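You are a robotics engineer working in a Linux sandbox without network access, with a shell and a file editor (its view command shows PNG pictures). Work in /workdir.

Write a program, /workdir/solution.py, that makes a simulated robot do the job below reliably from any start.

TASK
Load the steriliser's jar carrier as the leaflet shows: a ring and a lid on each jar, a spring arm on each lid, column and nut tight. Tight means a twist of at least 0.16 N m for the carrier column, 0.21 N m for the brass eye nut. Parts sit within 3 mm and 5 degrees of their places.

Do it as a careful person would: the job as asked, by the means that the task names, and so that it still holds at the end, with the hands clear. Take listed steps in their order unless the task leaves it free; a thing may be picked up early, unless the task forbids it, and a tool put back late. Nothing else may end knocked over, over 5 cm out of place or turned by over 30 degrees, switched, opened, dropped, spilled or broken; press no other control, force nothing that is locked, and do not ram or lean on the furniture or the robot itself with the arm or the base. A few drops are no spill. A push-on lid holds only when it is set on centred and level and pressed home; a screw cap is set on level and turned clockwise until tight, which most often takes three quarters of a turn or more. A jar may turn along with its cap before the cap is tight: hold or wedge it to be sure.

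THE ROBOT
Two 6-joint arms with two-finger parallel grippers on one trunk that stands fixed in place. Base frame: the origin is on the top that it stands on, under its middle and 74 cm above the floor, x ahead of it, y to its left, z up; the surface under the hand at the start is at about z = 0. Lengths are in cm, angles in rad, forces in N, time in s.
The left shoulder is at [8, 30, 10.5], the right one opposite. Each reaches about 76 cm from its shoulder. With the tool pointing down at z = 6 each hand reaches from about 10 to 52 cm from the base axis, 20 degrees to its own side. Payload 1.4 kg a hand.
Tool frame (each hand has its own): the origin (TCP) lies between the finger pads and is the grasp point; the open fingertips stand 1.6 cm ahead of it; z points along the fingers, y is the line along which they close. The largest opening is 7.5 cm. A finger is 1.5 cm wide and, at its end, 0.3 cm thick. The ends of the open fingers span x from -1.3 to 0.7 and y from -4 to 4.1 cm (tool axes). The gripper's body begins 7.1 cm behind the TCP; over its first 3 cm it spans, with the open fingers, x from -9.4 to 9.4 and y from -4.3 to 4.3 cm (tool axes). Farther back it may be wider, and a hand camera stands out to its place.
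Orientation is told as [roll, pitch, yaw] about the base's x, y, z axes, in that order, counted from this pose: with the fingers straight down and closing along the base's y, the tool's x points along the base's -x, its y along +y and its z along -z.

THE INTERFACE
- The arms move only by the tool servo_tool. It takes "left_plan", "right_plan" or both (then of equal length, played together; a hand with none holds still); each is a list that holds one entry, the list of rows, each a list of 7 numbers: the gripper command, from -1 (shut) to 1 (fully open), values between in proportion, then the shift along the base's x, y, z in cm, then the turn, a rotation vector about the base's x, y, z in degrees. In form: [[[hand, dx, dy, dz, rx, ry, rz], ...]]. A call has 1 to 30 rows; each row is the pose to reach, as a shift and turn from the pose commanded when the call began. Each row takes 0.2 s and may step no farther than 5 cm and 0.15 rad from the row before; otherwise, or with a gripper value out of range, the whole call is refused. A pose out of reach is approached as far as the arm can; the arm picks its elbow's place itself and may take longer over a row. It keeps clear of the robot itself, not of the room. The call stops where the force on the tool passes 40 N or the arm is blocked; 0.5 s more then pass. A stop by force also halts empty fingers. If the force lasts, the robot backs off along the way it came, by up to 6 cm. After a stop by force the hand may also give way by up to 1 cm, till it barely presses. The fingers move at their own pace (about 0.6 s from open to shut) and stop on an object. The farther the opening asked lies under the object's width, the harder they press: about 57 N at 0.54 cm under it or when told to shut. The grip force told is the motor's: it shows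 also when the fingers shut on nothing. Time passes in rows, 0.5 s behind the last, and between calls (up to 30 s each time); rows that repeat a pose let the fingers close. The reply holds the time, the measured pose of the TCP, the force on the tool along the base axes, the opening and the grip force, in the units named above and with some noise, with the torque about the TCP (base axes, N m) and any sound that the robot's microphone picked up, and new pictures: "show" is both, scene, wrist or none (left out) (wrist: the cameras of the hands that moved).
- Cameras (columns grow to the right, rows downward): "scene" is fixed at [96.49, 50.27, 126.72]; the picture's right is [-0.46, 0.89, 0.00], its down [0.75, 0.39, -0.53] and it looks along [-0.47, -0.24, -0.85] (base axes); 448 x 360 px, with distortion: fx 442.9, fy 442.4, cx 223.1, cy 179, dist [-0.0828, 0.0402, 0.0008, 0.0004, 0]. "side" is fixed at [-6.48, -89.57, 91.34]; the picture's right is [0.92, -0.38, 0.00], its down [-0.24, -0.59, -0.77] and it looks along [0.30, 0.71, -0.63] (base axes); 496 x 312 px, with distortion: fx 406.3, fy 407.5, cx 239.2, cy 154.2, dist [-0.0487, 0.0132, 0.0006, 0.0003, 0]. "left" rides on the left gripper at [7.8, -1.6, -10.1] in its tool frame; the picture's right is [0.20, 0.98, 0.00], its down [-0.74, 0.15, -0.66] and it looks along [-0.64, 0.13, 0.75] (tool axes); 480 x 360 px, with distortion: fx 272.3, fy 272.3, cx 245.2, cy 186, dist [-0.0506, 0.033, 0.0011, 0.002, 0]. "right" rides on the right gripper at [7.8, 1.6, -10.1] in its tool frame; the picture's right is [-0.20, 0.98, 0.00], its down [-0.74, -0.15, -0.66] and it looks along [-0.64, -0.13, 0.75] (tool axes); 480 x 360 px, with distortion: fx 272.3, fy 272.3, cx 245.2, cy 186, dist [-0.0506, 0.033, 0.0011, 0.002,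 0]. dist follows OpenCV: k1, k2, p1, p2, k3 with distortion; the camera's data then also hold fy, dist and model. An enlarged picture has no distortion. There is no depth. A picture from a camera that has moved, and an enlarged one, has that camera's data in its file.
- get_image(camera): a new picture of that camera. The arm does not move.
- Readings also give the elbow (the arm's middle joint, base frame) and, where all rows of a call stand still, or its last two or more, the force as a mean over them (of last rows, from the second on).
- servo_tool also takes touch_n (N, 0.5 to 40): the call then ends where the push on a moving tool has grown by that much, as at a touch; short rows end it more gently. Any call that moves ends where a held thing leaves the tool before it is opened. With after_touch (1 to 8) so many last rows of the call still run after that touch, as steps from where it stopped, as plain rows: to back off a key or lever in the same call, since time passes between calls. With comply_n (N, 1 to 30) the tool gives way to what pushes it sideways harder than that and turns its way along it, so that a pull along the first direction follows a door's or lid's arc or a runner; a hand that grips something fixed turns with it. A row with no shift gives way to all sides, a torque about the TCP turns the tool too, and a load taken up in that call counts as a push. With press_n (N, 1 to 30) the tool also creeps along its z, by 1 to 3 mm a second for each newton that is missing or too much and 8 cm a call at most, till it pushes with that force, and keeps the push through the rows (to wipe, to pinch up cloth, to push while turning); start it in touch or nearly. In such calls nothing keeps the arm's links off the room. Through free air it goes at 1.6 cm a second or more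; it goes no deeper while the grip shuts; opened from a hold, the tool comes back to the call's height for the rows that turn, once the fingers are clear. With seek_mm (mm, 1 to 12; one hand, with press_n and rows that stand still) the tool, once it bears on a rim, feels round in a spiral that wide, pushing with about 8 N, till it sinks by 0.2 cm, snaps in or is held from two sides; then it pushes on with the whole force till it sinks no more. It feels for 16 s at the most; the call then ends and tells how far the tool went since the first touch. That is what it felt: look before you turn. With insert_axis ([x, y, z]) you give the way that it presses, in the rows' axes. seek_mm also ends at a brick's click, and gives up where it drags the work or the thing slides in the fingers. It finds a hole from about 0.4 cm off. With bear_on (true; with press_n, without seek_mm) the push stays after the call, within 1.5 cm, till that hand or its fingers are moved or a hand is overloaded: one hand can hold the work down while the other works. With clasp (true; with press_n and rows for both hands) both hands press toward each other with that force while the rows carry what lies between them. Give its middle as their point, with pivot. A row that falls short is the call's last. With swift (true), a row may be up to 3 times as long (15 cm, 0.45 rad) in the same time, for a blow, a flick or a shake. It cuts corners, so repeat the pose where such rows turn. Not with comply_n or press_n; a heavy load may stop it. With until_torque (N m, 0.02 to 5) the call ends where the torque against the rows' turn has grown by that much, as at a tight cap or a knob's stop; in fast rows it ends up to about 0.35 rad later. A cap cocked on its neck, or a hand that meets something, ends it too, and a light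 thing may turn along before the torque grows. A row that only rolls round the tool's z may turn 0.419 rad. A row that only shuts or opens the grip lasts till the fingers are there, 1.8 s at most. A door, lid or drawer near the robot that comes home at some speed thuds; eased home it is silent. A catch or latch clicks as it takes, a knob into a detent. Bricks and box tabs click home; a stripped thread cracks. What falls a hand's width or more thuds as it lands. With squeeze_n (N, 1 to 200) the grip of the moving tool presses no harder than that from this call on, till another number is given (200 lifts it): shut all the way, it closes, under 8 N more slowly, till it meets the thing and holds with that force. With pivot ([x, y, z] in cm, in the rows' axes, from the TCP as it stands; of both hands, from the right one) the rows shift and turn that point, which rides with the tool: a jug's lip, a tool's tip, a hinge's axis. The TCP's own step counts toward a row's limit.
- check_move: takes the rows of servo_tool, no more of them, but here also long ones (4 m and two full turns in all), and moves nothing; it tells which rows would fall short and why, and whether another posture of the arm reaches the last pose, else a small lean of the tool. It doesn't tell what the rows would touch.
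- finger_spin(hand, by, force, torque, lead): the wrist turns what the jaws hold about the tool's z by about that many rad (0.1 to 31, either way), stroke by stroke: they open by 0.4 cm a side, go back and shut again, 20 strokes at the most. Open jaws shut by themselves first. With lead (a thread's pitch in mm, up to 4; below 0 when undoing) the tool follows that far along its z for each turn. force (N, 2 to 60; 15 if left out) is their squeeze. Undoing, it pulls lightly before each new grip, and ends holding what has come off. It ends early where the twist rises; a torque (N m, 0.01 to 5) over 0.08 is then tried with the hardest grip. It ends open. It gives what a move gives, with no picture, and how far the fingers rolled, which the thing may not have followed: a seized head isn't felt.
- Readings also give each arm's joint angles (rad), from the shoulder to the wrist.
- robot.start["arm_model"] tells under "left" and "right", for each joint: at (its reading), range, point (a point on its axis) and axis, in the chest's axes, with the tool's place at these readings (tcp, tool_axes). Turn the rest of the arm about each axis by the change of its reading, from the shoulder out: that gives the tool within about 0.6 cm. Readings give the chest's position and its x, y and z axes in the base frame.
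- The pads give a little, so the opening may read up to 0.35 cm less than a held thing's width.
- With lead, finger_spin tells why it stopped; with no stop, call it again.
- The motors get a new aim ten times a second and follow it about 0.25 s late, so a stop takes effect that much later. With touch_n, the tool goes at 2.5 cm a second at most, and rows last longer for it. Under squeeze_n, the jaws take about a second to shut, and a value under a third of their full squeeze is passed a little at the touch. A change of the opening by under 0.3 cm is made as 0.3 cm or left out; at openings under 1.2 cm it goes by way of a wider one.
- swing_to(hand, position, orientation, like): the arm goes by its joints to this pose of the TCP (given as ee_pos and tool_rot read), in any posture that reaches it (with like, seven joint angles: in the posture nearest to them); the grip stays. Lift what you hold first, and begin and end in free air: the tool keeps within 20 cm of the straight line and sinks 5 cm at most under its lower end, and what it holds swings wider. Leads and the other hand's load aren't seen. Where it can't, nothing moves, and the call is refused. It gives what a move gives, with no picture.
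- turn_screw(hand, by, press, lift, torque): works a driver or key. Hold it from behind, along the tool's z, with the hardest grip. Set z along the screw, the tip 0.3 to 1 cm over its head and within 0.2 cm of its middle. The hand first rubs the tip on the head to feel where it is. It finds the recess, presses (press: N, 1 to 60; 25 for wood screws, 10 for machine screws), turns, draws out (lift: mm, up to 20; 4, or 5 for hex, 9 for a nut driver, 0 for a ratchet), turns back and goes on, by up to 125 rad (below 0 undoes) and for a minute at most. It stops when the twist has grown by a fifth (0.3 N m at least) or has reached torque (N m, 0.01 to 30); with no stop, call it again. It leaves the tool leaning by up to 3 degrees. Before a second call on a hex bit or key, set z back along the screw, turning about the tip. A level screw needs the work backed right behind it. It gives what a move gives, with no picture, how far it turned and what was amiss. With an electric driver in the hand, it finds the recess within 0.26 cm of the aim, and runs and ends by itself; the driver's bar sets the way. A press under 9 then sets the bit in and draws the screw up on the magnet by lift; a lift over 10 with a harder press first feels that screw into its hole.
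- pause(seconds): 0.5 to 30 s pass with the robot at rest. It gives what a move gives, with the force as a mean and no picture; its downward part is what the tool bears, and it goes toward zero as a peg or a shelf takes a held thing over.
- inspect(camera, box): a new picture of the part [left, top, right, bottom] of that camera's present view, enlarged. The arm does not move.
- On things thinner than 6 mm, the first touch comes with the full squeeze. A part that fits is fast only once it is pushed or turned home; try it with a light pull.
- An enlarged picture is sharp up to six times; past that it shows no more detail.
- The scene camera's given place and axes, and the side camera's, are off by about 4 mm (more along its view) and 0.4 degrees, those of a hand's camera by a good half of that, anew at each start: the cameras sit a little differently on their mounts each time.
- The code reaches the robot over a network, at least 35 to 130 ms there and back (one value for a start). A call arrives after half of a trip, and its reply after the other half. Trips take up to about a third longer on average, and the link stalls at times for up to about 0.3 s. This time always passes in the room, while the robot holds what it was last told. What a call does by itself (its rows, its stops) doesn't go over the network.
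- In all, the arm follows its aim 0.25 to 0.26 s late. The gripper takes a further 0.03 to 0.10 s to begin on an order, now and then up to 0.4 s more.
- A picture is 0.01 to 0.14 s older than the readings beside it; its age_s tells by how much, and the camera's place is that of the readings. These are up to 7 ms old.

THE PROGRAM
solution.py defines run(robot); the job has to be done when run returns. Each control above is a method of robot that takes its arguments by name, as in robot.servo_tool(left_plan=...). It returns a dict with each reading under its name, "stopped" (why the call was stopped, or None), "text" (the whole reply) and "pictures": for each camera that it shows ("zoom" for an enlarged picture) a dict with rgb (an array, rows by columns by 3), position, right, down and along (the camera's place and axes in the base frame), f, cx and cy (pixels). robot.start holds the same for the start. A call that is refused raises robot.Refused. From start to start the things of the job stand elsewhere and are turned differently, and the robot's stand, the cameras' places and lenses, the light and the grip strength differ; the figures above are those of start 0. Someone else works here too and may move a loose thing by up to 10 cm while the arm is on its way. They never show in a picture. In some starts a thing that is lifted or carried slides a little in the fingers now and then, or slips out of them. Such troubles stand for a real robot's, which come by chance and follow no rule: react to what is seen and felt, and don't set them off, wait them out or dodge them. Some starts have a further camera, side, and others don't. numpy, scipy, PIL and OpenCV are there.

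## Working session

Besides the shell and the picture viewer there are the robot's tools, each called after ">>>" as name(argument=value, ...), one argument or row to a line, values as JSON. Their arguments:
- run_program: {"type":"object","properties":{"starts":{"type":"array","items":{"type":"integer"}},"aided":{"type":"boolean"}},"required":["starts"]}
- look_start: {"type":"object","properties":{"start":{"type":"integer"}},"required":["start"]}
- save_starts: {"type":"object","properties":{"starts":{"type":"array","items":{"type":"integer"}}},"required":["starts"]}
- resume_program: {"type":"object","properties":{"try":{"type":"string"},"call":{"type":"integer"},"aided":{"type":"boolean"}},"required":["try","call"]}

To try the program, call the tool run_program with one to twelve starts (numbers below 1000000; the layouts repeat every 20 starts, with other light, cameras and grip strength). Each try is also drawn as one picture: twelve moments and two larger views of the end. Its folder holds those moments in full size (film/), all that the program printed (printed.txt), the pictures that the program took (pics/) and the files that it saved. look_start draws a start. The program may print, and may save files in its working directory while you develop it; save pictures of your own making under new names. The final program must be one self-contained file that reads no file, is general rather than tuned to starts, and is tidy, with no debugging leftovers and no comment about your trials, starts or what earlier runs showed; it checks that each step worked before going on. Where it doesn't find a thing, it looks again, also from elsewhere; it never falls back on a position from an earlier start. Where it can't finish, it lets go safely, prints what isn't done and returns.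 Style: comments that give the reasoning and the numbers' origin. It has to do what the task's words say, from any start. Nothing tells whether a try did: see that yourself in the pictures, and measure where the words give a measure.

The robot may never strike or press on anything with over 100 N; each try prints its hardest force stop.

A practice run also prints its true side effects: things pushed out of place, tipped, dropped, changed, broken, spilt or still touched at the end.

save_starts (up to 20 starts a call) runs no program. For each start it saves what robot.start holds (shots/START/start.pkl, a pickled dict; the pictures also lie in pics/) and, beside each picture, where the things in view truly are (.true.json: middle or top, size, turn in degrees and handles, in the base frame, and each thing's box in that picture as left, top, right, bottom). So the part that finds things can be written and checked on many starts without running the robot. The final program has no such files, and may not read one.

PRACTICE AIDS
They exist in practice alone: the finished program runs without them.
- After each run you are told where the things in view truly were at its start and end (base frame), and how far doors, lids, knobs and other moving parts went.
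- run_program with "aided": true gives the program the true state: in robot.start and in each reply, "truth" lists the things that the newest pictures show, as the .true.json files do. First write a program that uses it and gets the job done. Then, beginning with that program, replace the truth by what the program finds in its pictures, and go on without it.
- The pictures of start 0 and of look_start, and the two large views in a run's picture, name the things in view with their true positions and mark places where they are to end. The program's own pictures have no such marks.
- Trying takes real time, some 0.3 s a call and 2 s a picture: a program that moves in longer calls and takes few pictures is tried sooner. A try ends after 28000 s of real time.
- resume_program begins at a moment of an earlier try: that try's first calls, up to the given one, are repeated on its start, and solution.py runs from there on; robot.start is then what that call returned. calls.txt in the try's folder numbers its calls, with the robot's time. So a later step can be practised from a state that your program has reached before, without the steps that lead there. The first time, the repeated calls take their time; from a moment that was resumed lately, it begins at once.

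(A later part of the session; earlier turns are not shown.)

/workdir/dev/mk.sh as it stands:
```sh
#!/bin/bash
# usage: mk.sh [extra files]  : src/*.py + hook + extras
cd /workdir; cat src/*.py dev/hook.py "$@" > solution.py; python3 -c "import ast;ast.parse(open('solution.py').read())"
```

>>> resume_program(
  try="059_start167",
  call=581,
  aided=true,
)

```text
start 167: the program ran to its end; ended at 1334 s after 137 calls; force stops 0; side effects: none; picture: runs/060_start167/film.png
truly, at the start (base frame, cm): round carrier base middle [25.5, 21.5, 1.0], turned 179.0 degrees; small cherry jar middle [10.1, 67.3, 3.5], turned 81.0 degrees; rubber jar ring middle [26.8, 4.0, 1.8], turned -90.0 degrees; glass jar lid middle [36.8, -3.8, 1.5], turned 79.0 degrees; small cherry jar middle [25.4, 55.9, 4.3], turned 118.0 degrees; rubber jar ring middle [26.8, -5.5, 1.8], turned -90.0 degrees; glass jar lid middle [35.8, -15.0, 1.5], turned -90.0 degrees; small cherry jar middle [36.5, 64.8, 4.3], turned -90.0 degrees; rubber jar ring middle [26.8, -15.0, 1.8], turned -90.0 degrees; glass jar lid middle [44.8, 4.0, 1.5], turned -90.0 degrees; small cherry jar middle [47.4, 57.1, 4.3], turned -162.0 degrees; rubber jar ring middle [35.8, 4.0, 1.8], turned -90.0 degrees; glass jar lid middle [49.8, -8.0, 1.3], turned -55.0 degrees; four-armed lid spring middle [39.2, 42.8, 1.8], turned -3.0 degrees; carrier column middle [21.6, 43.9, 1.9], turned 120.0 degrees; brass eye nut middle [45.6, -20.8, 1.4], turned -150.0 degrees
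truly, at the end (base frame, cm): round carrier base middle [25.5, 21.5, 1.0], turned 179.0 degrees; small cherry jar middle [30.1, 25.9, 4.3], turned -98.0 degrees; rubber jar ring middle [30.1, 17.0, 7.0], turned -50.0 degrees; glass jar lid middle [36.8, -3.8, 1.5], turned 79.0 degrees; small cherry jar middle [30.0, 17.0, 4.3], turned -123.0 degrees; rubber jar ring middle [21.1, 17.0, 7.0], turned 107.0 degrees; glass jar lid middle [35.8, -15.0, 1.5], turned -90.0 degrees; small cherry jar middle [21.0, 17.1, 4.3], turned -86.0 degrees; rubber jar ring middle [21.2, 26.1, 7.0], turned -64.0 degrees; glass jar lid middle [44.8, 4.0, 1.5], turned -90.0 degrees; small cherry jar middle [21.1, 26.1, 4.3], turned 121.0 degrees; rubber jar ring middle [30.1, 25.9, 7.0], turned 91.0 degrees; glass jar lid middle [49.9, -8.0, 1.3], turned -55.0 degrees; four-armed lid spring middle [39.2, 42.8, 1.8], turned -3.0 degrees; carrier column middle [25.5, 21.5, 6.1], turned -123.0 degrees; brass eye nut middle [45.6, -20.8, 1.4], turned -150.0 degrees
the ring is not where it was
not done dev stop
```

```bash
cd /workdir; cut -c1-170 runs/060_start167/log.txt | grep -v "edge\|plate True" | head -60
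```

```text
#0 v0 (np.float64(0.23316624790359664), '/workdir/runs/059_start167/state_0581.pkl')
#581 v0 FILL 9 ring t=1086.8
#581 v0  take left ring [ 27.43 -15.29   1.83] lean 20 tool z [ 0.24 -0.25 -0.94]
#584 v1    see ring  True 0.87 moved [-0.06  0.23  0.19] 0.6deg tilt 0.6 err [-0.22 -0.06  0.21] true tilt 0
#587 v2    see ring  True 0.87 moved [-0.01 -0.02  0.06] 0.0deg tilt 0.5 err [-0.23 -0.08  0.27] true tilt 0
#591 v2     shut w 0.49 gf 11.8 miss [0.21 0.14 0.13] F [-0.2 -1.   0.8] [ 1.2 -2.7  1.6] dt 2.5
#593 v3    see ring held True 0.87 moved [-0.02 -0.06  0.04] 2.0deg tilt 2.3 err [-0.15 -0.08  0.24] true tilt 2
#593 v3   took True w 0.49 [ 0.05 -0.05  0.03]
#593 v3  put ring
#595 v3    [servo_tool stopped: stopped in row 12 (left hand): the held thing left the tool; the commanded pose is now the measured one]
#595 v3 !! hook Lost the ring is not where it was
#595 v3 SEARCH ring [21.34 26.37 11.76]
#609 v9   confirm ring False 0.05 [27.39 26.4   1.9 ] moved 0.2 tilt 24.5 err [ 0.54  0.51 -1.6 ] true tilt 111
#609 v9 SURVEY
#668 v35   confirm ring True 0.74 [26.73 25.85  2.98] moved 0.5 tilt 68.4 err [-0.12 -0.04 -0.52] true tilt 111
#668 v35  take left ring [26.73 25.85  2.98] lean 90 tool z [-0.17 -0.57 -0.8 ]
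#671 v36    see ring  True 0.32 moved [-0.04 -0.16  0.01] 0.1deg tilt 68.5 err [-0.15 -0.2  -0.52] true tilt 111
#673 v37    see ring  False 0.26 moved [0. 0. 0.] 0.0deg tilt 68.5 err [-0.15 -0.2  -0.52] true tilt 111
#676 v37     shut w 0.27 gf 21.5 miss [-0.08 -0.06 -0.06] F [-1.1  0.4 -1.3] [-1.6 -1.2  0.2] dt 2.0
#678 v38    see ring held True 0.58 moved [-0.22  0.53 -0.34] 0.5deg tilt 68.2 err [0.31 0.32 0.66] true tilt 111
#678 v38   took True w 0.26 [-0.63 -0.06 -0.1 ]
#678 v38  set down ring
#681 v39    see ring held True 0.53 moved [ 0.01  0.   -0.01] 0.4deg tilt 42.5 err [ 0.3  -0.46  0.43] true tilt 137
#688 v40    see ring  True 0.73 moved [ 0.34  0.15 -0.  ] 0.6deg tilt 0.6 err [ 0.39  0.09 -0.05] true tilt 180
#688 v40  take left ring [15.84 53.65  0.15] lean 0 tool z [ 0.    0.01 -1.  ]
#692 v41    see ring  True 0.72 moved [-0.1   0.06  0.13] 1.0deg tilt 1.1 err [0.29 0.16 0.08] true tilt 180
#694 v42    see ring  True 0.72 moved [ 0.01 -0.01 -0.05] 0.2deg tilt 1.0 err [0.3  0.15 0.03] true tilt 180
#697 v42     shut w 0.7 gf 8.5 miss [0.04 0.09 0.06] F [-1.1 -1.2  0.7] [-0.4 -1.5  0.6] dt 1.8
#699 v43    see ring held True 0.71 moved [-0.06 -0.06  0.06] 1.6deg tilt 2.3 err [0.18 0.15 0.09] true tilt 178
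#699 v43   took True w 0.7 [0.01 0.09 0.02]
#699 v43  put ring
#703 v45    under [-0.02 -0.   -0.01] 0.45 err [ 0.04  0.03 -0.01] true tilt 0
#704 v46    see ring held True 0.73 moved [ 0.03 -0.1   0.  ] 1.0deg tilt 15.2 err [ 0.04  0.04 -0.06] true tilt 164
#710 v46   lowered None [ 0.1  -0.01  0.84] [-0.9  1.1  0.3]
#715 v48    see ring  True 0.75 moved [ 0.11 -0.04  0.  ] 0.1deg tilt 0.1 err [-0.05 -0.01 -0.06] true tilt 180
#715 v48  check ring True off [ 0.13 -0.07 -0.01] [ 0.04 -0.06  0.  ]
```

```bash
cd /workdir; cp -r src bak/src12; bash dev/mk.sh dev/trace.py; python3 -m py_compile solution.py && echo ok; awk 'length>120' src/*.py
```

```text
ok
```

>>> run_program(
  starts=[176,177,178,179,180,181,182,183,184,185,186,187],
  aided=true,
)

```text
start 176: the program ran to its end; ended at 1996 s after 1020 calls; force stops 0; side effects: none; picture: runs/061_start176/film.png
truly, at the start (base frame, cm): round carrier base middle [31.1, 23.6, 1.0], turned -100.0 degrees; small cherry jar middle [20.2, 63.5, 3.9], turned 22.0 degrees; rubber jar ring middle [26.9, 5.3, 1.8], turned -91.0 degrees; glass jar lid middle [35.7, -4.4, 1.5], turned -91.0 degrees; small cherry jar middle [21.7, 42.8, 4.1], turned -20.0 degrees; rubber jar ring middle [26.7, -4.2, 1.8], turned -91.0 degrees; glass jar lid middle [39.5, -12.3, 1.5], turned 174.0 degrees; small cherry jar middle [32.4, 67.0, 4.3], turned 90.0 degrees; rubber jar ring middle [26.6, -13.7, 1.8], turned -91.0 degrees; glass jar lid middle [44.9, 4.9, 1.5], turned -91.0 degrees; small cherry jar middle [48.5, 66.8, 4.3], turned -51.0 degrees; rubber jar ring middle [35.9, 5.1, 1.8], turned -91.0 degrees; glass jar lid middle [48.6, -7.2, 1.5], turned 134.0 degrees; four-armed lid spring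 middle [38.0, 52.1, 1.5], turned 93.0 degrees; carrier column middle [15.9, 52.9, 1.4], turned -40.0 degrees; brass eye nut middle [54.9, -17.9, 1.1], turned -130.0 degrees
truly, at the end (base frame, cm): round carrier base middle [31.1, 23.6, 1.0], turned -100.0 degrees; small cherry jar middle [36.3, 27.3, 4.3], turned -63.0 degrees; rubber jar ring middle [34.9, 18.4, 6.9], turned -121.0 degrees; glass jar lid middle [34.8, 18.4, 7.7], turned -160.0 degrees; small cherry jar middle [34.8, 18.4, 4.3], turned 124.0 degrees; rubber jar ring middle [26.0, 20.0, 6.9], turned 166.0 degrees; glass jar lid middle [25.9, 19.9, 7.7], turned -119.0 degrees; small cherry jar middle [25.9, 20.0, 4.3], turned 21.0 degrees; rubber jar ring middle [27.5, 28.7, 6.9], turned -137.0 degrees; glass jar lid middle [36.3, 27.4, 7.7], turned -61.0 degrees; small cherry jar middle [27.4, 28.8, 4.3], turned -156.0 degrees; rubber jar ring middle [36.4, 27.3, 6.9], turned -62.0 degrees; glass jar lid middle [27.3, 28.8, 7.7], turned 151.0 degrees; four-armed lid spring middle [31.1, 23.6, 9.1], turned 36.0 degrees; carrier column middle [31.1, 23.6, 6.1], turned -140.0 degrees; brass eye nut middle [31.1, 23.6, 12.0], turned -91.0 degrees
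the eye nut is not where it was
The carrier is loaded.

start 177: the program ran to its end; ended at 1943 s after 970 calls; force stops 0; side effects: none; picture: runs/061_start177/film.png
truly, at the start (base frame, cm): round carrier base middle [34.7, 24.9, 1.0], turned -17.0 degrees; small cherry jar middle [16.4, 69.6, 3.5], turned -63.0 degrees; rubber jar ring middle [26.5, 2.6, 1.8], turned -93.0 degrees; glass jar lid middle [34.9, -7.4, 1.5], turned -93.0 degrees; small cherry jar middle [20.3, 45.8, 3.9], turned 55.0 degrees; rubber jar ring middle [25.9, -6.9, 1.8], turned -93.0 degrees; glass jar lid middle [34.6, -19.7, 1.5], turned -139.0 degrees; small cherry jar middle [35.8, 65.5, 4.3], turned -90.0 degrees; rubber jar ring middle [25.4, -16.3, 1.8], turned -93.0 degrees; glass jar lid middle [46.5, 3.5, 1.5], turned -3.0 degrees; small cherry jar middle [46.3, 69.4, 4.3], turned 111.0 degrees; rubber jar ring middle [35.5, 2.1, 1.8], turned -93.0 degrees; glass jar lid middle [41.6, -7.6, 1.5], turned -3.0 degrees; four-armed lid spring middle [40.3, 50.0, 2.5], turned -45.0 degrees; carrier column middle [9.1, 48.2, 1.4], turned 129.0 degrees; brass eye nut middle [33.1, 11.9, 1.4], turned 94.0 degrees
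truly, at the end (base frame, cm): round carrier base middle [34.8, 24.9, 1.0], turned -17.0 degrees; small cherry jar middle [37.8, 19.2, 4.3], turned -136.0 degrees; rubber jar ring middle [40.3, 27.9, 6.9], turned -54.0 degrees; glass jar lid middle [40.2, 27.9, 7.7], turned -24.0 degrees; small cherry jar middle [40.3, 27.9, 4.3], turned 51.0 degrees; rubber jar ring middle [31.8, 30.4, 6.9], turned 161.0 degrees; glass jar lid middle [29.0, 21.8, 7.7], turned -111.0 degrees; small cherry jar middle [31.7, 30.5, 4.3], turned 87.0 degrees; rubber jar ring middle [29.1, 21.8, 6.9], turned -30.0 degrees; glass jar lid middle [37.7, 19.2, 7.7], turned -64.0 degrees; small cherry jar middle [29.1, 21.8, 4.3], turned 51.0 degrees; rubber jar ring middle [37.8, 19.2, 6.9], turned 107.0 degrees; glass jar lid middle [31.6, 30.4, 7.7], turned -39.0 degrees; four-armed lid spring middle [34.7, 24.8, 9.1], turned -62.0 degrees; carrier column middle [34.8, 24.9, 6.1], turned 31.0 degrees; brass eye nut middle [34.8, 24.9, 12.0], turned 72.0 degrees
the ring is not where it was
The carrier is loaded.

start 178: the program ran to its end; ended at 1811 s after 945 calls; force stops 0; side effects: none; picture: runs/061_start178/film.png
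truly, at the start (base frame, cm): round carrier base middle [31.9, 23.4, 1.0], turned -94.0 degrees; small cherry jar middle [27.1, 67.0, 4.3], turned -15.0 degrees; rubber jar ring middle [26.8, 4.0, 1.8], turned -90.0 degrees; glass jar lid middle [35.8, -5.5, 1.5], turned -90.0 degrees; small cherry jar middle [24.2, 56.6, 4.3], turned -157.0 degrees; rubber jar ring middle [26.8, -5.5, 1.8], turned -90.0 degrees; glass jar lid middle [35.8, -15.0, 1.5], turned -90.0 degrees; small cherry jar middle [37.1, 66.8, 4.3], turned -78.0 degrees; rubber jar ring middle [26.8, -15.0, 1.8], turned -90.0 degrees; glass jar lid middle [45.9, 2.1, 1.5], turned -35.0 degrees; small cherry jar middle [51.5, 59.9, 3.9], turned -99.0 degrees; rubber jar ring middle [35.8, 4.0, 1.8], turned -90.0 degrees; glass jar lid middle [45.5, -8.2, 1.5], turned -156.0 degrees; four-armed lid spring middle [34.2, 42.5, 1.5], turned -16.0 degrees; carrier column middle [15.3, 41.7, 1.4], turned 150.0 degrees; brass eye nut middle [43.8, -20.8, 1.4], turned -154.0 degrees
truly, at the end (base frame, cm): round carrier base middle [31.9, 23.4, 1.0], turned -94.0 degrees; small cherry jar middle [36.7, 27.6, 4.3], turned 174.0 degrees; rubber jar ring middle [36.1, 18.5, 6.9], turned -74.0 degrees; glass jar lid middle [36.0, 18.5, 7.7], turned 118.0 degrees; small cherry jar middle [36.0, 18.5, 4.3], turned -39.0 degrees; rubber jar ring middle [27.1, 19.2, 6.9], turned 122.0 degrees; glass jar lid middle [27.0, 19.2, 7.7], turned -66.0 degrees; small cherry jar middle [27.0, 19.2, 4.3], turned 180.0 degrees; rubber jar ring middle [27.7, 28.3, 6.9], turned 165.0 degrees; glass jar lid middle [36.6, 27.6, 7.7], turned -9.0 degrees; small cherry jar middle [27.7, 28.2, 4.3], turned -169.0 degrees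; rubber jar ring middle [36.8, 27.7, 6.9], turned 2.0 degrees; glass jar lid middle [27.7, 28.2, 7.7], turned 134.0 degrees; four-armed lid spring middle [31.9, 23.4, 9.1], turned 42.0 degrees; carrier column middle [31.9, 23.4, 6.1], turned -61.0 degrees; brass eye nut middle [31.9, 23.4, 12.0], turned -124.0 degrees
The carrier is loaded.

start 179: the program ran to its end; ended at 1971 s after 1044 calls; force stops 0; side effects: none; picture: runs/061_start179/film.png
truly, at the start (base frame, cm): round carrier base middle [25.5, 24.7, 1.0], turned 165.0 degrees; small cherry jar middle [23.4, 65.4, 4.3], turned 4.0 degrees; rubber jar ring middle [22.8, 3.5, 1.8], turned -94.0 degrees; glass jar lid middle [31.1, -6.6, 1.5], turned -94.0 degrees; small cherry jar middle [14.6, 57.3, 3.9], turned -117.0 degrees; rubber jar ring middle [22.1, -6.0, 1.8], turned -94.0 degrees; glass jar lid middle [33.4, -18.3, 1.5], turned -129.0 degrees; small cherry jar middle [30.6, 64.9, 4.3], turned -91.0 degrees; rubber jar ring middle [21.5, -15.4, 1.8], turned -94.0 degrees; glass jar lid middle [40.1, 5.7, 1.5], turned 171.0 degrees; small cherry jar middle [38.8, 65.9, 4.3], turned -47.0 degrees; rubber jar ring middle [31.8, 2.9, 1.8], turned -94.0 degrees; glass jar lid middle [42.3, -3.2, 1.5], turned 15.0 degrees; four-armed lid spring middle [34.8, 49.3, 2.5], turned -46.0 degrees; carrier column middle [13.4, 47.5, 1.3], turned -168.0 degrees; brass eye nut middle [43.1, -18.4, 2.2], turned 175.0 degrees
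truly, at the end (base frame, cm): round carrier base middle [25.6, 24.7, 1.0], turned 165.0 degrees; small cherry jar middle [28.8, 19.1, 4.3], turned 99.0 degrees; rubber jar ring middle [31.2, 27.7, 6.9], turned -125.0 degrees; glass jar lid middle [28.7, 19.1, 7.7], turned -36.0 degrees; small cherry jar middle [31.1, 27.7, 4.3], turned 104.0 degrees; rubber jar ring middle [22.6, 30.1, 6.9], turned 0.0 degrees; glass jar lid middle [19.9, 21.6, 7.7], turned -85.0 degrees; small cherry jar middle [22.5, 30.1, 4.3], turned -5.0 degrees; rubber jar ring middle [20.1, 21.5, 6.9], turned -67.0 degrees; glass jar lid middle [31.1, 27.7, 7.7], turned 170.0 degrees; small cherry jar middle [20.0, 21.5, 4.3], turned -59.0 degrees; rubber jar ring middle [28.7, 19.1, 6.9], turned 73.0 degrees; glass jar lid middle [22.4, 30.2, 7.7], turned 28.0 degrees; four-armed lid spring middle [25.6, 24.7, 9.1], turned -150.0 degrees; carrier column middle [25.6, 24.7, 6.1], turned 145.0 degrees; brass eye nut middle [25.6, 24.7, 12.0], turned -109.0 degrees
The carrier is loaded.

start 180: the program ran to its end; ended at 1950 s after 1020 calls; force stops 0; side effects: none; picture: runs/061_start180/film.png
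truly, at the start (base frame, cm): round carrier base middle [27.9, 13.1, 1.0], turned 77.0 degrees; small cherry jar middle [20.1, 56.4, 3.9], turned -41.0 degrees; rubber jar ring middle [26.7, -6.1, 1.8], turned -90.0 degrees; glass jar lid middle [35.7, -15.6, 1.5], turned -90.0 degrees; small cherry jar middle [17.1, 42.7, 3.5], turned 117.0 degrees; rubber jar ring middle [26.7, -15.6, 1.8], turned -90.0 degrees; glass jar lid middle [50.5, -25.0, 1.2], turned -89.0 degrees; small cherry jar middle [35.8, 55.5, 4.3], turned -90.0 degrees; rubber jar ring middle [26.6, -25.1, 1.8], turned -90.0 degrees; glass jar lid middle [46.4, -1.7, 1.5], turned 88.0 degrees; small cherry jar middle [48.8, 56.9, 4.3], turned -153.0 degrees; rubber jar ring middle [35.7, -6.1, 1.8], turned -90.0 degrees; glass jar lid middle [49.6, -11.2, 1.4], turned -107.0 degrees; four-armed lid spring middle [40.3, 40.0, 2.5], turned -45.0 degrees; carrier column middle [17.7, 32.4, 1.4], turned 100.0 degrees; brass eye nut middle [36.6, -21.4, 2.2], turned 161.0 degrees
truly, at the end (base frame, cm): round carrier base middle [28.1, 13.0, 1.0], turned 77.0 degrees; small cherry jar middle [33.6, 16.2, 4.3], turned -73.0 degrees; rubber jar ring middle [31.4, 7.5, 6.9], turned 120.0 degrees; glass jar lid middle [33.5, 16.2, 7.7], turned -56.0 degrees; small cherry jar middle [31.4, 7.6, 4.3], turned -56.0 degrees; rubber jar ring middle [22.7, 9.6, 6.9], turned 38.0 degrees; glass jar lid middle [24.6, 18.4, 7.7], turned 31.0 degrees; small cherry jar middle [22.6, 9.6, 4.3], turned 144.0 degrees; rubber jar ring middle [24.7, 18.4, 6.9], turned -63.0 degrees; glass jar lid middle [31.3, 7.6, 7.7], turned 164.0 degrees; small cherry jar middle [24.7, 18.4, 4.3], turned 102.0 degrees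; rubber jar ring middle [33.7, 16.2, 6.9], turned 103.0 degrees; glass jar lid middle [22.5, 9.7, 7.7], turned -60.0 degrees; four-armed lid spring middle [28.0, 13.0, 9.1], turned -149.0 degrees; carrier column middle [28.1, 13.0, 6.1], turned -91.0 degrees; brass eye nut middle [28.1, 13.0, 12.0], turned -109.0 degrees
The carrier is loaded.

start 181: the program ran to its end; ended at 1980 s after 1054 calls; force stops 0; side effects: none; picture: runs/061_start181/film.png
truly, at the start (base frame, cm): round carrier base middle [31.7, 24.0, 1.0], turned -72.0 degrees; small cherry jar middle [26.8, 65.5, 4.3], turned -90.0 degrees; rubber jar ring middle [27.1, 4.6, 1.8], turned -90.0 degrees; glass jar lid middle [36.0, -5.0, 1.5], turned -90.0 degrees; small cherry jar middle [18.3, 51.8, 3.5], turned -35.0 degrees; rubber jar ring middle [27.0, -4.9, 1.8], turned -90.0 degrees; glass jar lid middle [37.4, -16.6, 1.5], turned 30.0 degrees; small cherry jar middle [34.2, 57.1, 4.3], turned -74.0 degrees; rubber jar ring middle [27.0, -14.4, 1.8], turned -90.0 degrees; glass jar lid middle [46.4, 3.6, 1.5], turned -71.0 degrees; small cherry jar middle [51.2, 53.1, 3.9], turned 109.0 degrees; rubber jar ring middle [36.1, 4.5, 1.8], turned -90.0 degrees; glass jar lid middle [45.0, -5.0, 1.5], turned -90.0 degrees; four-armed lid spring middle [40.4, 40.0, 1.4], turned -93.0 degrees; carrier column middle [19.7, 41.8, 1.4], turned 169.0 degrees; brass eye nut middle [45.0, -18.6, 2.2], turned 40.0 degrees
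truly, at the end (base frame, cm): round carrier base middle [31.9, 24.0, 1.0], turned -72.0 degrees; small cherry jar middle [29.0, 18.3, 4.3], turned -27.0 degrees; rubber jar ring middle [37.6, 21.1, 6.9], turned -28.0 degrees; glass jar lid middle [37.5, 21.0, 7.7], turned -57.0 degrees; small cherry jar middle [37.5, 21.0, 4.3], turned -148.0 degrees; rubber jar ring middle [29.1, 18.3, 6.9], turned -33.0 degrees; glass jar lid middle [26.0, 27.0, 7.7], turned 14.0 degrees; small cherry jar middle [34.8, 29.7, 4.3], turned -17.0 degrees; rubber jar ring middle [26.1, 26.9, 6.9], turned -41.0 degrees; glass jar lid middle [34.7, 29.7, 7.7], turned -142.0 degrees; small cherry jar middle [26.1, 26.9, 4.3], turned 34.0 degrees; rubber jar ring middle [34.8, 29.6, 6.9], turned -76.0 degrees; glass jar lid middle [28.9, 18.2, 7.7], turned -24.0 degrees; four-armed lid spring middle [31.8, 24.0, 9.1], turned -117.0 degrees; carrier column middle [31.9, 24.0, 6.1], turned -71.0 degrees; brass eye nut middle [31.9, 24.0, 12.0], turned -78.0 degrees
the jar is not where it was
the ring is not where it was
the ring is not where it was
The carrier is loaded.

start 182: the program ran to its end; ended at 1964 s after 1010 calls; force stops 0; side effects: none; picture: runs/061_start182/film.png
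truly, at the start (base frame, cm): round carrier base middle [36.0, 18.6, 1.0], turned -170.0 degrees; small cherry jar middle [27.8, 58.0, 4.3], turned -85.0 degrees; rubber jar ring middle [26.8, -1.0, 1.8], turned -90.0 degrees; glass jar lid middle [35.8, -10.5, 1.5], turned -90.0 degrees; small cherry jar middle [25.9, 42.5, 4.3], turned 98.0 degrees; rubber jar ring middle [26.8, -10.5, 1.8], turned -90.0 degrees; glass jar lid middle [36.8, -26.3, 1.2], turned 70.0 degrees; small cherry jar middle [34.9, 59.7, 4.3], turned -85.0 degrees; rubber jar ring middle [26.8, -20.0, 1.8], turned -90.0 degrees; glass jar lid middle [44.8, -1.0, 1.5], turned -90.0 degrees; small cherry jar middle [50.0, 62.5, 4.0], turned 126.0 degrees; rubber jar ring middle [35.8, -1.0, 1.8], turned -90.0 degrees; glass jar lid middle [44.8, -10.5, 1.5], turned -90.0 degrees; four-armed lid spring middle [42.5, 40.3, 1.5], turned 88.0 degrees; carrier column middle [24.4, 38.0, 2.3], turned 86.0 degrees; brass eye nut middle [61.3, -7.9, 1.4], turned -106.0 degrees
truly, at the end (base frame, cm): round carrier base middle [36.0, 18.7, 1.0], turned -170.0 degrees; small cherry jar middle [39.6, 23.9, 4.3], turned -153.0 degrees; rubber jar ring middle [41.1, 15.0, 6.9], turned -76.0 degrees; glass jar lid middle [41.0, 15.0, 7.7], turned 28.0 degrees; small cherry jar middle [41.1, 15.0, 4.3], turned -12.0 degrees; rubber jar ring middle [32.2, 13.4, 6.9], turned -77.0 degrees; glass jar lid middle [32.2, 13.4, 7.7], turned -67.0 degrees; small cherry jar middle [32.2, 13.5, 4.3], turned 167.0 degrees; rubber jar ring middle [30.7, 22.5, 6.9], turned 62.0 degrees; glass jar lid middle [30.7, 22.5, 7.7], turned 110.0 degrees; small cherry jar middle [30.7, 22.4, 4.3], turned -1.0 degrees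; rubber jar ring middle [39.7, 23.9, 6.9], turned 165.0 degrees; glass jar lid middle [39.6, 23.9, 7.7], turned -20.0 degrees; four-armed lid spring middle [36.0, 18.8, 9.1], turned 145.0 degrees; carrier column middle [36.0, 18.7, 6.1], turned -95.0 degrees; brass eye nut middle [36.0, 18.7, 12.0], turned -32.0 degrees
no hand can get the lid to its place
The carrier is loaded.

start 183: the program ran to its end; ended at 1816 s after 947 calls; force stops 0; side effects: none; picture: runs/061_start183/film.png
truly, at the start (base frame, cm): round carrier base middle [27.8, 20.0, 1.0], turned -90.0 degrees; small cherry jar middle [3.2, 52.7, 3.5], turned -161.0 degrees; rubber jar ring middle [21.6, -1.5, 1.8], turned -92.0 degrees; glass jar lid middle [34.1, -9.8, 1.5], turned 112.0 degrees; small cherry jar middle [13.7, 52.4, 3.5], turned -3.0 degrees; rubber jar ring middle [21.3, -11.0, 1.8], turned -92.0 degrees; glass jar lid middle [34.3, -23.4, 1.5], turned 46.0 degrees; small cherry jar middle [30.8, 60.5, 4.3], turned -90.0 degrees; rubber jar ring middle [21.1, -20.5, 1.8], turned -92.0 degrees; glass jar lid middle [41.3, 3.4, 1.3], turned 79.0 degrees; small cherry jar middle [42.0, 60.9, 4.3], turned -76.0 degrees; rubber jar ring middle [30.6, -1.7, 1.8], turned -92.0 degrees; glass jar lid middle [42.6, -12.1, 1.5], turned 23.0 degrees; four-armed lid spring middle [35.3, 34.6, 1.5], turned 159.0 degrees; carrier column middle [14.0, 41.3, 1.4], turned 154.0 degrees; brass eye nut middle [27.4, -7.5, 2.2], turned -172.0 degrees
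truly, at the end (base frame, cm): round carrier base middle [27.8, 20.1, 1.0], turned -90.0 degrees; small cherry jar middle [32.2, 15.6, 4.3], turned -53.0 degrees; rubber jar ring middle [32.2, 15.5, 6.9], turned 1.0 degrees; glass jar lid middle [32.2, 24.6, 7.7], turned 110.0 degrees; small cherry jar middle [32.3, 24.6, 4.3], turned 41.0 degrees; rubber jar ring middle [23.3, 15.5, 6.9], turned 90.0 degrees; glass jar lid middle [23.2, 24.6, 7.7], turned 109.0 degrees; small cherry jar middle [23.3, 15.6, 4.3], turned 137.0 degrees; rubber jar ring middle [23.4, 24.6, 6.9], turned -123.0 degrees; glass jar lid middle [32.2, 15.6, 7.7], turned 112.0 degrees; small cherry jar middle [23.3, 24.6, 4.3], turned 86.0 degrees; rubber jar ring middle [32.3, 24.5, 6.9], turned 159.0 degrees; glass jar lid middle [23.2, 15.6, 7.7], turned 69.0 degrees; four-armed lid spring middle [27.8, 20.0, 9.1], turned 45.0 degrees; carrier column middle [27.8, 20.1, 6.1], turned -104.0 degrees; brass eye nut middle [27.8, 20.1, 12.0], turned -26.0 degrees
The carrier is loaded.

start 184: the program ran to its end; ended at 1948 s after 1013 calls; force stops 0; side effects: none; picture: runs/061_start184/film.png
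truly, at the start (base frame, cm): round carrier base middle [30.9, 32.6, 1.0], turned -7.0 degrees; small cherry jar middle [9.9, 64.4, 3.5], turned -107.0 degrees; rubber jar ring middle [20.9, 8.9, 1.8], turned -85.0 degrees; glass jar lid middle [30.8, -1.4, 1.5], turned 27.0 degrees; small cherry jar middle [22.6, 60.8, 4.3], turned 77.0 degrees; rubber jar ring middle [21.8, -0.6, 1.8], turned -85.0 degrees; glass jar lid middle [31.1, -11.2, 1.5], turned -112.0 degrees; small cherry jar middle [32.7, 68.3, 4.3], turned 5.0 degrees; rubber jar ring middle [22.6, -10.0, 1.8], turned -85.0 degrees; glass jar lid middle [40.4, 12.6, 1.5], turned 81.0 degrees; small cherry jar middle [44.1, 70.5, 4.3], turned 18.0 degrees; rubber jar ring middle [29.9, 9.7, 1.8], turned -85.0 degrees; glass jar lid middle [44.0, 0.5, 1.5], turned 29.0 degrees; four-armed lid spring middle [36.7, 51.1, 1.5], turned -16.0 degrees; carrier column middle [14.6, 56.9, 1.5], turned -139.0 degrees; brass eye nut middle [40.6, -13.0, 2.2], turned 52.0 degrees
truly, at the end (base frame, cm): round carrier base middle [30.9, 32.6, 1.0], turned -8.0 degrees; small cherry jar middle [36.0, 36.5, 4.3], turned -49.0 degrees; rubber jar ring middle [36.1, 36.5, 6.9], turned 28.0 degrees; glass jar lid middle [34.7, 27.4, 7.7], turned 7.0 degrees; small cherry jar middle [34.7, 27.5, 4.3], turned -5.0 degrees; rubber jar ring middle [27.1, 37.6, 6.9], turned 110.0 degrees; glass jar lid middle [26.9, 37.6, 7.7], turned -122.0 degrees; small cherry jar middle [27.0, 37.6, 4.3], turned -78.0 degrees; rubber jar ring middle [25.9, 28.6, 6.9], turned 21.0 degrees; glass jar lid middle [36.1, 36.5, 7.7], turned -75.0 degrees; small cherry jar middle [25.8, 28.7, 4.3], turned 15.0 degrees; rubber jar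 ring middle [34.7, 27.5, 6.9], turned -39.0 degrees; glass jar lid middle [25.8, 28.6, 7.7], turned 53.0 degrees; four-armed lid spring middle [30.8, 32.6, 9.1], turned -52.0 degrees; carrier column middle [30.9, 32.6, 6.1], turned 83.0 degrees; brass eye nut middle [30.9, 32.6, 12.0], turned 27.0 degrees
the jar is not where it was
The carrier is loaded.

start 185: the program ran to its end; ended at 2025 s after 1058 calls; force stops 0; side effects: none; picture: runs/061_start185/film.png
truly, at the start (base frame, cm): round carrier base middle [27.5, 29.6, 1.0], turned -89.0 degrees; small cherry jar middle [1.1, 64.2, 3.5], turned -106.0 degrees; rubber jar ring middle [21.7, 12.7, 1.8], turned -91.0 degrees; glass jar lid middle [28.7, 1.3, 1.5], turned -180.0 degrees; small cherry jar middle [12.6, 62.6, 3.5], turned 12.0 degrees; rubber jar ring middle [21.5, 3.2, 1.8], turned -91.0 degrees; glass jar lid middle [34.2, -10.4, 1.5], turned 144.0 degrees; small cherry jar middle [30.8, 70.5, 4.3], turned -90.0 degrees; rubber jar ring middle [21.4, -6.3, 1.8], turned -91.0 degrees; glass jar lid middle [39.7, 12.4, 1.5], turned -91.0 degrees; small cherry jar middle [39.8, 70.5, 4.3], turned -90.0 degrees; rubber jar ring middle [30.7, 12.5, 1.8], turned -91.0 degrees; glass jar lid middle [45.3, -3.9, 1.2], turned 73.0 degrees; four-armed lid spring middle [33.6, 46.5, 1.5], turned 75.0 degrees; carrier column middle [12.8, 49.5, 1.4], turned 91.0 degrees; brass eye nut middle [38.2, -3.6, 2.2], turned 24.0 degrees
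truly, at the end (base frame, cm): round carrier base middle [27.5, 29.6, 1.0], turned -89.0 degrees; small cherry jar middle [31.9, 34.2, 4.3], turned 60.0 degrees; rubber jar ring middle [32.1, 25.1, 6.9], turned 136.0 degrees; glass jar lid middle [32.1, 25.1, 7.7], turned -151.0 degrees; small cherry jar middle [32.0, 25.1, 4.3], turned 102.0 degrees; rubber jar ring middle [23.1, 25.0, 6.9], turned -62.0 degrees; glass jar lid middle [22.9, 25.0, 7.7], turned 176.0 degrees; small cherry jar middle [23.0, 25.0, 4.3], turned -89.0 degrees; rubber jar ring middle [23.0, 34.0, 6.9], turned 45.0 degrees; glass jar lid middle [31.9, 34.2, 7.7], turned 28.0 degrees; small cherry jar middle [22.9, 34.1, 4.3], turned -153.0 degrees; rubber jar ring middle [32.0, 34.3, 6.9], turned -36.0 degrees; glass jar lid middle [22.9, 34.1, 7.7], turned 85.0 degrees; four-armed lid spring middle [27.5, 29.6, 9.1], turned 135.0 degrees; carrier column middle [27.5, 29.6, 6.1], turned 120.0 degrees; brass eye nut middle [27.5, 29.6, 12.0], turned 66.0 degrees
The carrier is loaded.

start 186: the program ran to its end; ended at 1843 s after 946 calls; force stops 0; side effects: none; picture: runs/061_start186/film.png
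truly, at the start (base frame, cm): round carrier base middle [32.6, 12.2, 1.0], turned -92.0 degrees; small cherry jar middle [28.4, 53.8, 4.3], turned -169.0 degrees; rubber jar ring middle [27.4, -7.2, 1.8], turned -89.0 degrees; glass jar lid middle [35.9, -15.2, 1.5], turned -127.0 degrees; small cherry jar middle [21.3, 44.9, 3.9], turned 3.0 degrees; rubber jar ring middle [27.5, -16.7, 1.8], turned -89.0 degrees; glass jar lid middle [36.5, -30.2, 1.5], turned -85.0 degrees; small cherry jar middle [39.7, 48.8, 4.3], turned 14.0 degrees; rubber jar ring middle [27.7, -26.2, 1.8], turned -89.0 degrees; glass jar lid middle [47.5, -9.7, 1.5], turned -92.0 degrees; small cherry jar middle [47.8, 54.5, 4.3], turned -176.0 degrees; rubber jar ring middle [36.4, -7.1, 1.8], turned -89.0 degrees; glass jar lid middle [45.5, -16.4, 1.5], turned -89.0 degrees; four-armed lid spring middle [37.4, 29.3, 1.4], turned 104.0 degrees; carrier column middle [21.2, 31.8, 1.4], turned 126.0 degrees; brass eye nut middle [45.2, -33.2, 1.4], turned -99.0 degrees
truly, at the end (base frame, cm): round carrier base middle [32.7, 12.2, 1.0], turned -92.0 degrees; small cherry jar middle [37.3, 16.6, 4.3], turned -54.0 degrees; rubber jar ring middle [37.1, 7.6, 6.9], turned 89.0 degrees; glass jar lid middle [37.0, 7.7, 7.7], turned 171.0 degrees; small cherry jar middle [37.0, 7.6, 4.3], turned -90.0 degrees; rubber jar ring middle [27.9, 7.9, 6.9], turned -63.0 degrees; glass jar lid middle [28.2, 16.9, 7.7], turned 50.0 degrees; small cherry jar middle [27.9, 7.8, 4.3], turned -65.0 degrees; rubber jar ring middle [28.3, 16.9, 6.9], turned -103.0 degrees; glass jar lid middle [37.3, 16.7, 7.7], turned -111.0 degrees; small cherry jar middle [28.3, 17.0, 4.3], turned 121.0 degrees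; rubber jar ring middle [37.3, 16.6, 6.9], turned 118.0 degrees; glass jar lid middle [27.9, 7.9, 7.7], turned -91.0 degrees; four-armed lid spring middle [32.6, 12.3, 9.1], turned 133.0 degrees; carrier column middle [32.7, 12.2, 6.1], turned 64.0 degrees; brass eye nut middle [32.7, 12.2, 12.0], turned 13.0 degrees
The carrier is loaded.

start 187: the program ran to its end; ended at 1862 s after 994 calls; force stops 0; side effects: none; picture: runs/061_start187/film.png
truly, at the start (base frame, cm): round carrier base middle [25.5, 21.5, 1.0], turned 179.0 degrees; small cherry jar middle [10.1, 67.3, 3.5], turned 81.0 degrees; rubber jar ring middle [26.8, 4.0, 1.8], turned -90.0 degrees; glass jar lid middle [36.8, -3.8, 1.5], turned 79.0 degrees; small cherry jar middle [25.4, 55.9, 4.3], turned 118.0 degrees; rubber jar ring middle [26.8, -5.5, 1.8], turned -90.0 degrees; glass jar lid middle [35.8, -15.0, 1.5], turned -90.0 degrees; small cherry jar middle [36.5, 64.8, 4.3], turned -90.0 degrees; rubber jar ring middle [26.8, -15.0, 1.8], turned -90.0 degrees; glass jar lid middle [44.8, 4.0, 1.5], turned -90.0 degrees; small cherry jar middle [47.4, 57.1, 4.3], turned -162.0 degrees; rubber jar ring middle [35.8, 4.0, 1.8], turned -90.0 degrees; glass jar lid middle [49.8, -8.0, 1.3], turned -55.0 degrees; four-armed lid spring middle [39.2, 42.8, 1.8], turned -3.0 degrees; carrier column middle [21.6, 43.9, 1.9], turned 120.0 degrees; brass eye nut middle [45.6, -20.8, 1.4], turned -150.0 degrees
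truly, at the end (base frame, cm): round carrier base middle [25.5, 21.6, 1.0], turned 179.0 degrees; small cherry jar middle [30.1, 26.0, 4.3], turned -100.0 degrees; rubber jar ring middle [30.1, 17.0, 6.9], turned -46.0 degrees; glass jar lid middle [30.1, 17.0, 7.7], turned 108.0 degrees; small cherry jar middle [30.0, 17.0, 4.3], turned -31.0 degrees; rubber jar ring middle [21.0, 17.0, 6.9], turned 136.0 degrees; glass jar lid middle [20.9, 17.1, 7.7], turned -77.0 degrees; small cherry jar middle [20.9, 17.1, 4.3], turned -176.0 degrees; rubber jar ring middle [21.2, 26.2, 6.9], turned -61.0 degrees; glass jar lid middle [30.1, 26.0, 7.7], turned -42.0 degrees; small cherry jar middle [21.1, 26.2, 4.3], turned 89.0 degrees; rubber jar ring middle [30.2, 26.0, 6.9], turned 150.0 degrees; glass jar lid middle [21.1, 26.2, 7.7], turned 47.0 degrees; four-armed lid spring middle [25.6, 21.5, 9.1], turned 45.0 degrees; carrier column middle [25.5, 21.6, 6.1], turned 14.0 degrees; brass eye nut middle [25.5, 21.6, 12.0], turned 82.0 degrees
The carrier is loaded.
```

```bash
cd /workdir; python3 dev/sum.py 061 2>&1 | cut -c1-220 | head -70; cat dev/sum.py
```

```text
176 [(7, 1), (7, 4)] tookFalse 0 nudge 0 checkFalse 0 seeFalse 0 confFalse 0 survey 1 cal 2 guard 0 stops 0 ['set_down Lost the eye nut is not where it was']
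177 [(7, 1), (9, 3)] tookFalse 0 nudge 0 checkFalse 0 seeFalse 0 confFalse 0 survey 1 cal 2 guard 0 stops 0 ['edge_to Lost the ring is not where it was']
178 [(7, 1), (8, 2)] tookFalse 1 nudge 0 checkFalse 0 seeFalse 0 confFalse 0 survey 1 cal 2 guard 0 stops 0 []
179 [(7, 1), (8, 3)] tookFalse 0 nudge 1 checkFalse 1 seeFalse 0 confFalse 3 survey 1 cal 2 guard 0 stops 0 []
180 [(7, 1), (8, 3)] tookFalse 1 nudge 0 checkFalse 0 seeFalse 0 confFalse 0 survey 1 cal 2 guard 0 stops 0 []
181 [(7, 1), (8, 3)] tookFalse 0 nudge 1 checkFalse 1 seeFalse 0 confFalse 0 survey 1 cal 2 guard 0 stops 0 ['lower Lost the jar is not where it was', 'hook Lost the ring is not where it was', 'hook Lost the ring is not 
182 [(7, 1), (8, 2)] tookFalse 0 nudge 0 checkFalse 0 seeFalse 0 confFalse 0 survey 1 cal 2 guard 0 stops 0 []
183 [(7, 1), (9, 2)] tookFalse 0 nudge 0 checkFalse 0 seeFalse 0 confFalse 0 survey 1 cal 2 guard 0 stops 0 []
184 [(7, 1), (8, 3)] tookFalse 0 nudge 1 checkFalse 1 seeFalse 0 confFalse 0 survey 1 cal 2 guard 0 stops 0 ['lower Lost the jar is not where it was']
185 [(7, 1), (8, 3)] tookFalse 1 nudge 0 checkFalse 1 seeFalse 0 confFalse 3 survey 1 cal 2 guard 0 stops 0 []
186 [(7, 1), (8, 2)] tookFalse 1 nudge 0 checkFalse 0 seeFalse 0 confFalse 0 survey 1 cal 2 guard 0 stops 0 []
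187 [(6, 1), (8, 3)] tookFalse 0 nudge 0 checkFalse 0 seeFalse 0 confFalse 0 survey 1 cal 2 guard 0 stops 0 []
import glob,sys,re
for r in sorted(glob.glob('/workdir/runs/%s*'%sys.argv[1])):
    t=open(r+'/log.txt').read()
    st=[(lambda s:(s.count('  stroke '),s.count('  tighten ')))(t[t.index(a):].split(b)[0]) for a,b in (('FILL 1 ','FILL 2 '),('FILL 15 ','ZZZ')) if a in t]
    print(r[-3:],st,'tookFalse',t.count('took False'),'nudge',t.count('NUDGE'),'checkFalse',len(re.findall('check.*False',t)),'seeFalse',len(re.findall('see .*False',t)),'confFalse',len(re.findall('confirm.*False',t)),'survey',t.count('SURVEY'),'cal',t.count('calibrated'),'guard',t.count('would meet'),'stops',re.findall(r'stopped: ([^\]]{0,70})',t.replace('torque','T')) and len([x for x in re.findall(r'servo_tool stopped: ([^\]]*)',t) if 'torque' not in x and 'left the tool' not in x]), [x[:60] for x in re.findall('!! (.*)',t)][:5])
```

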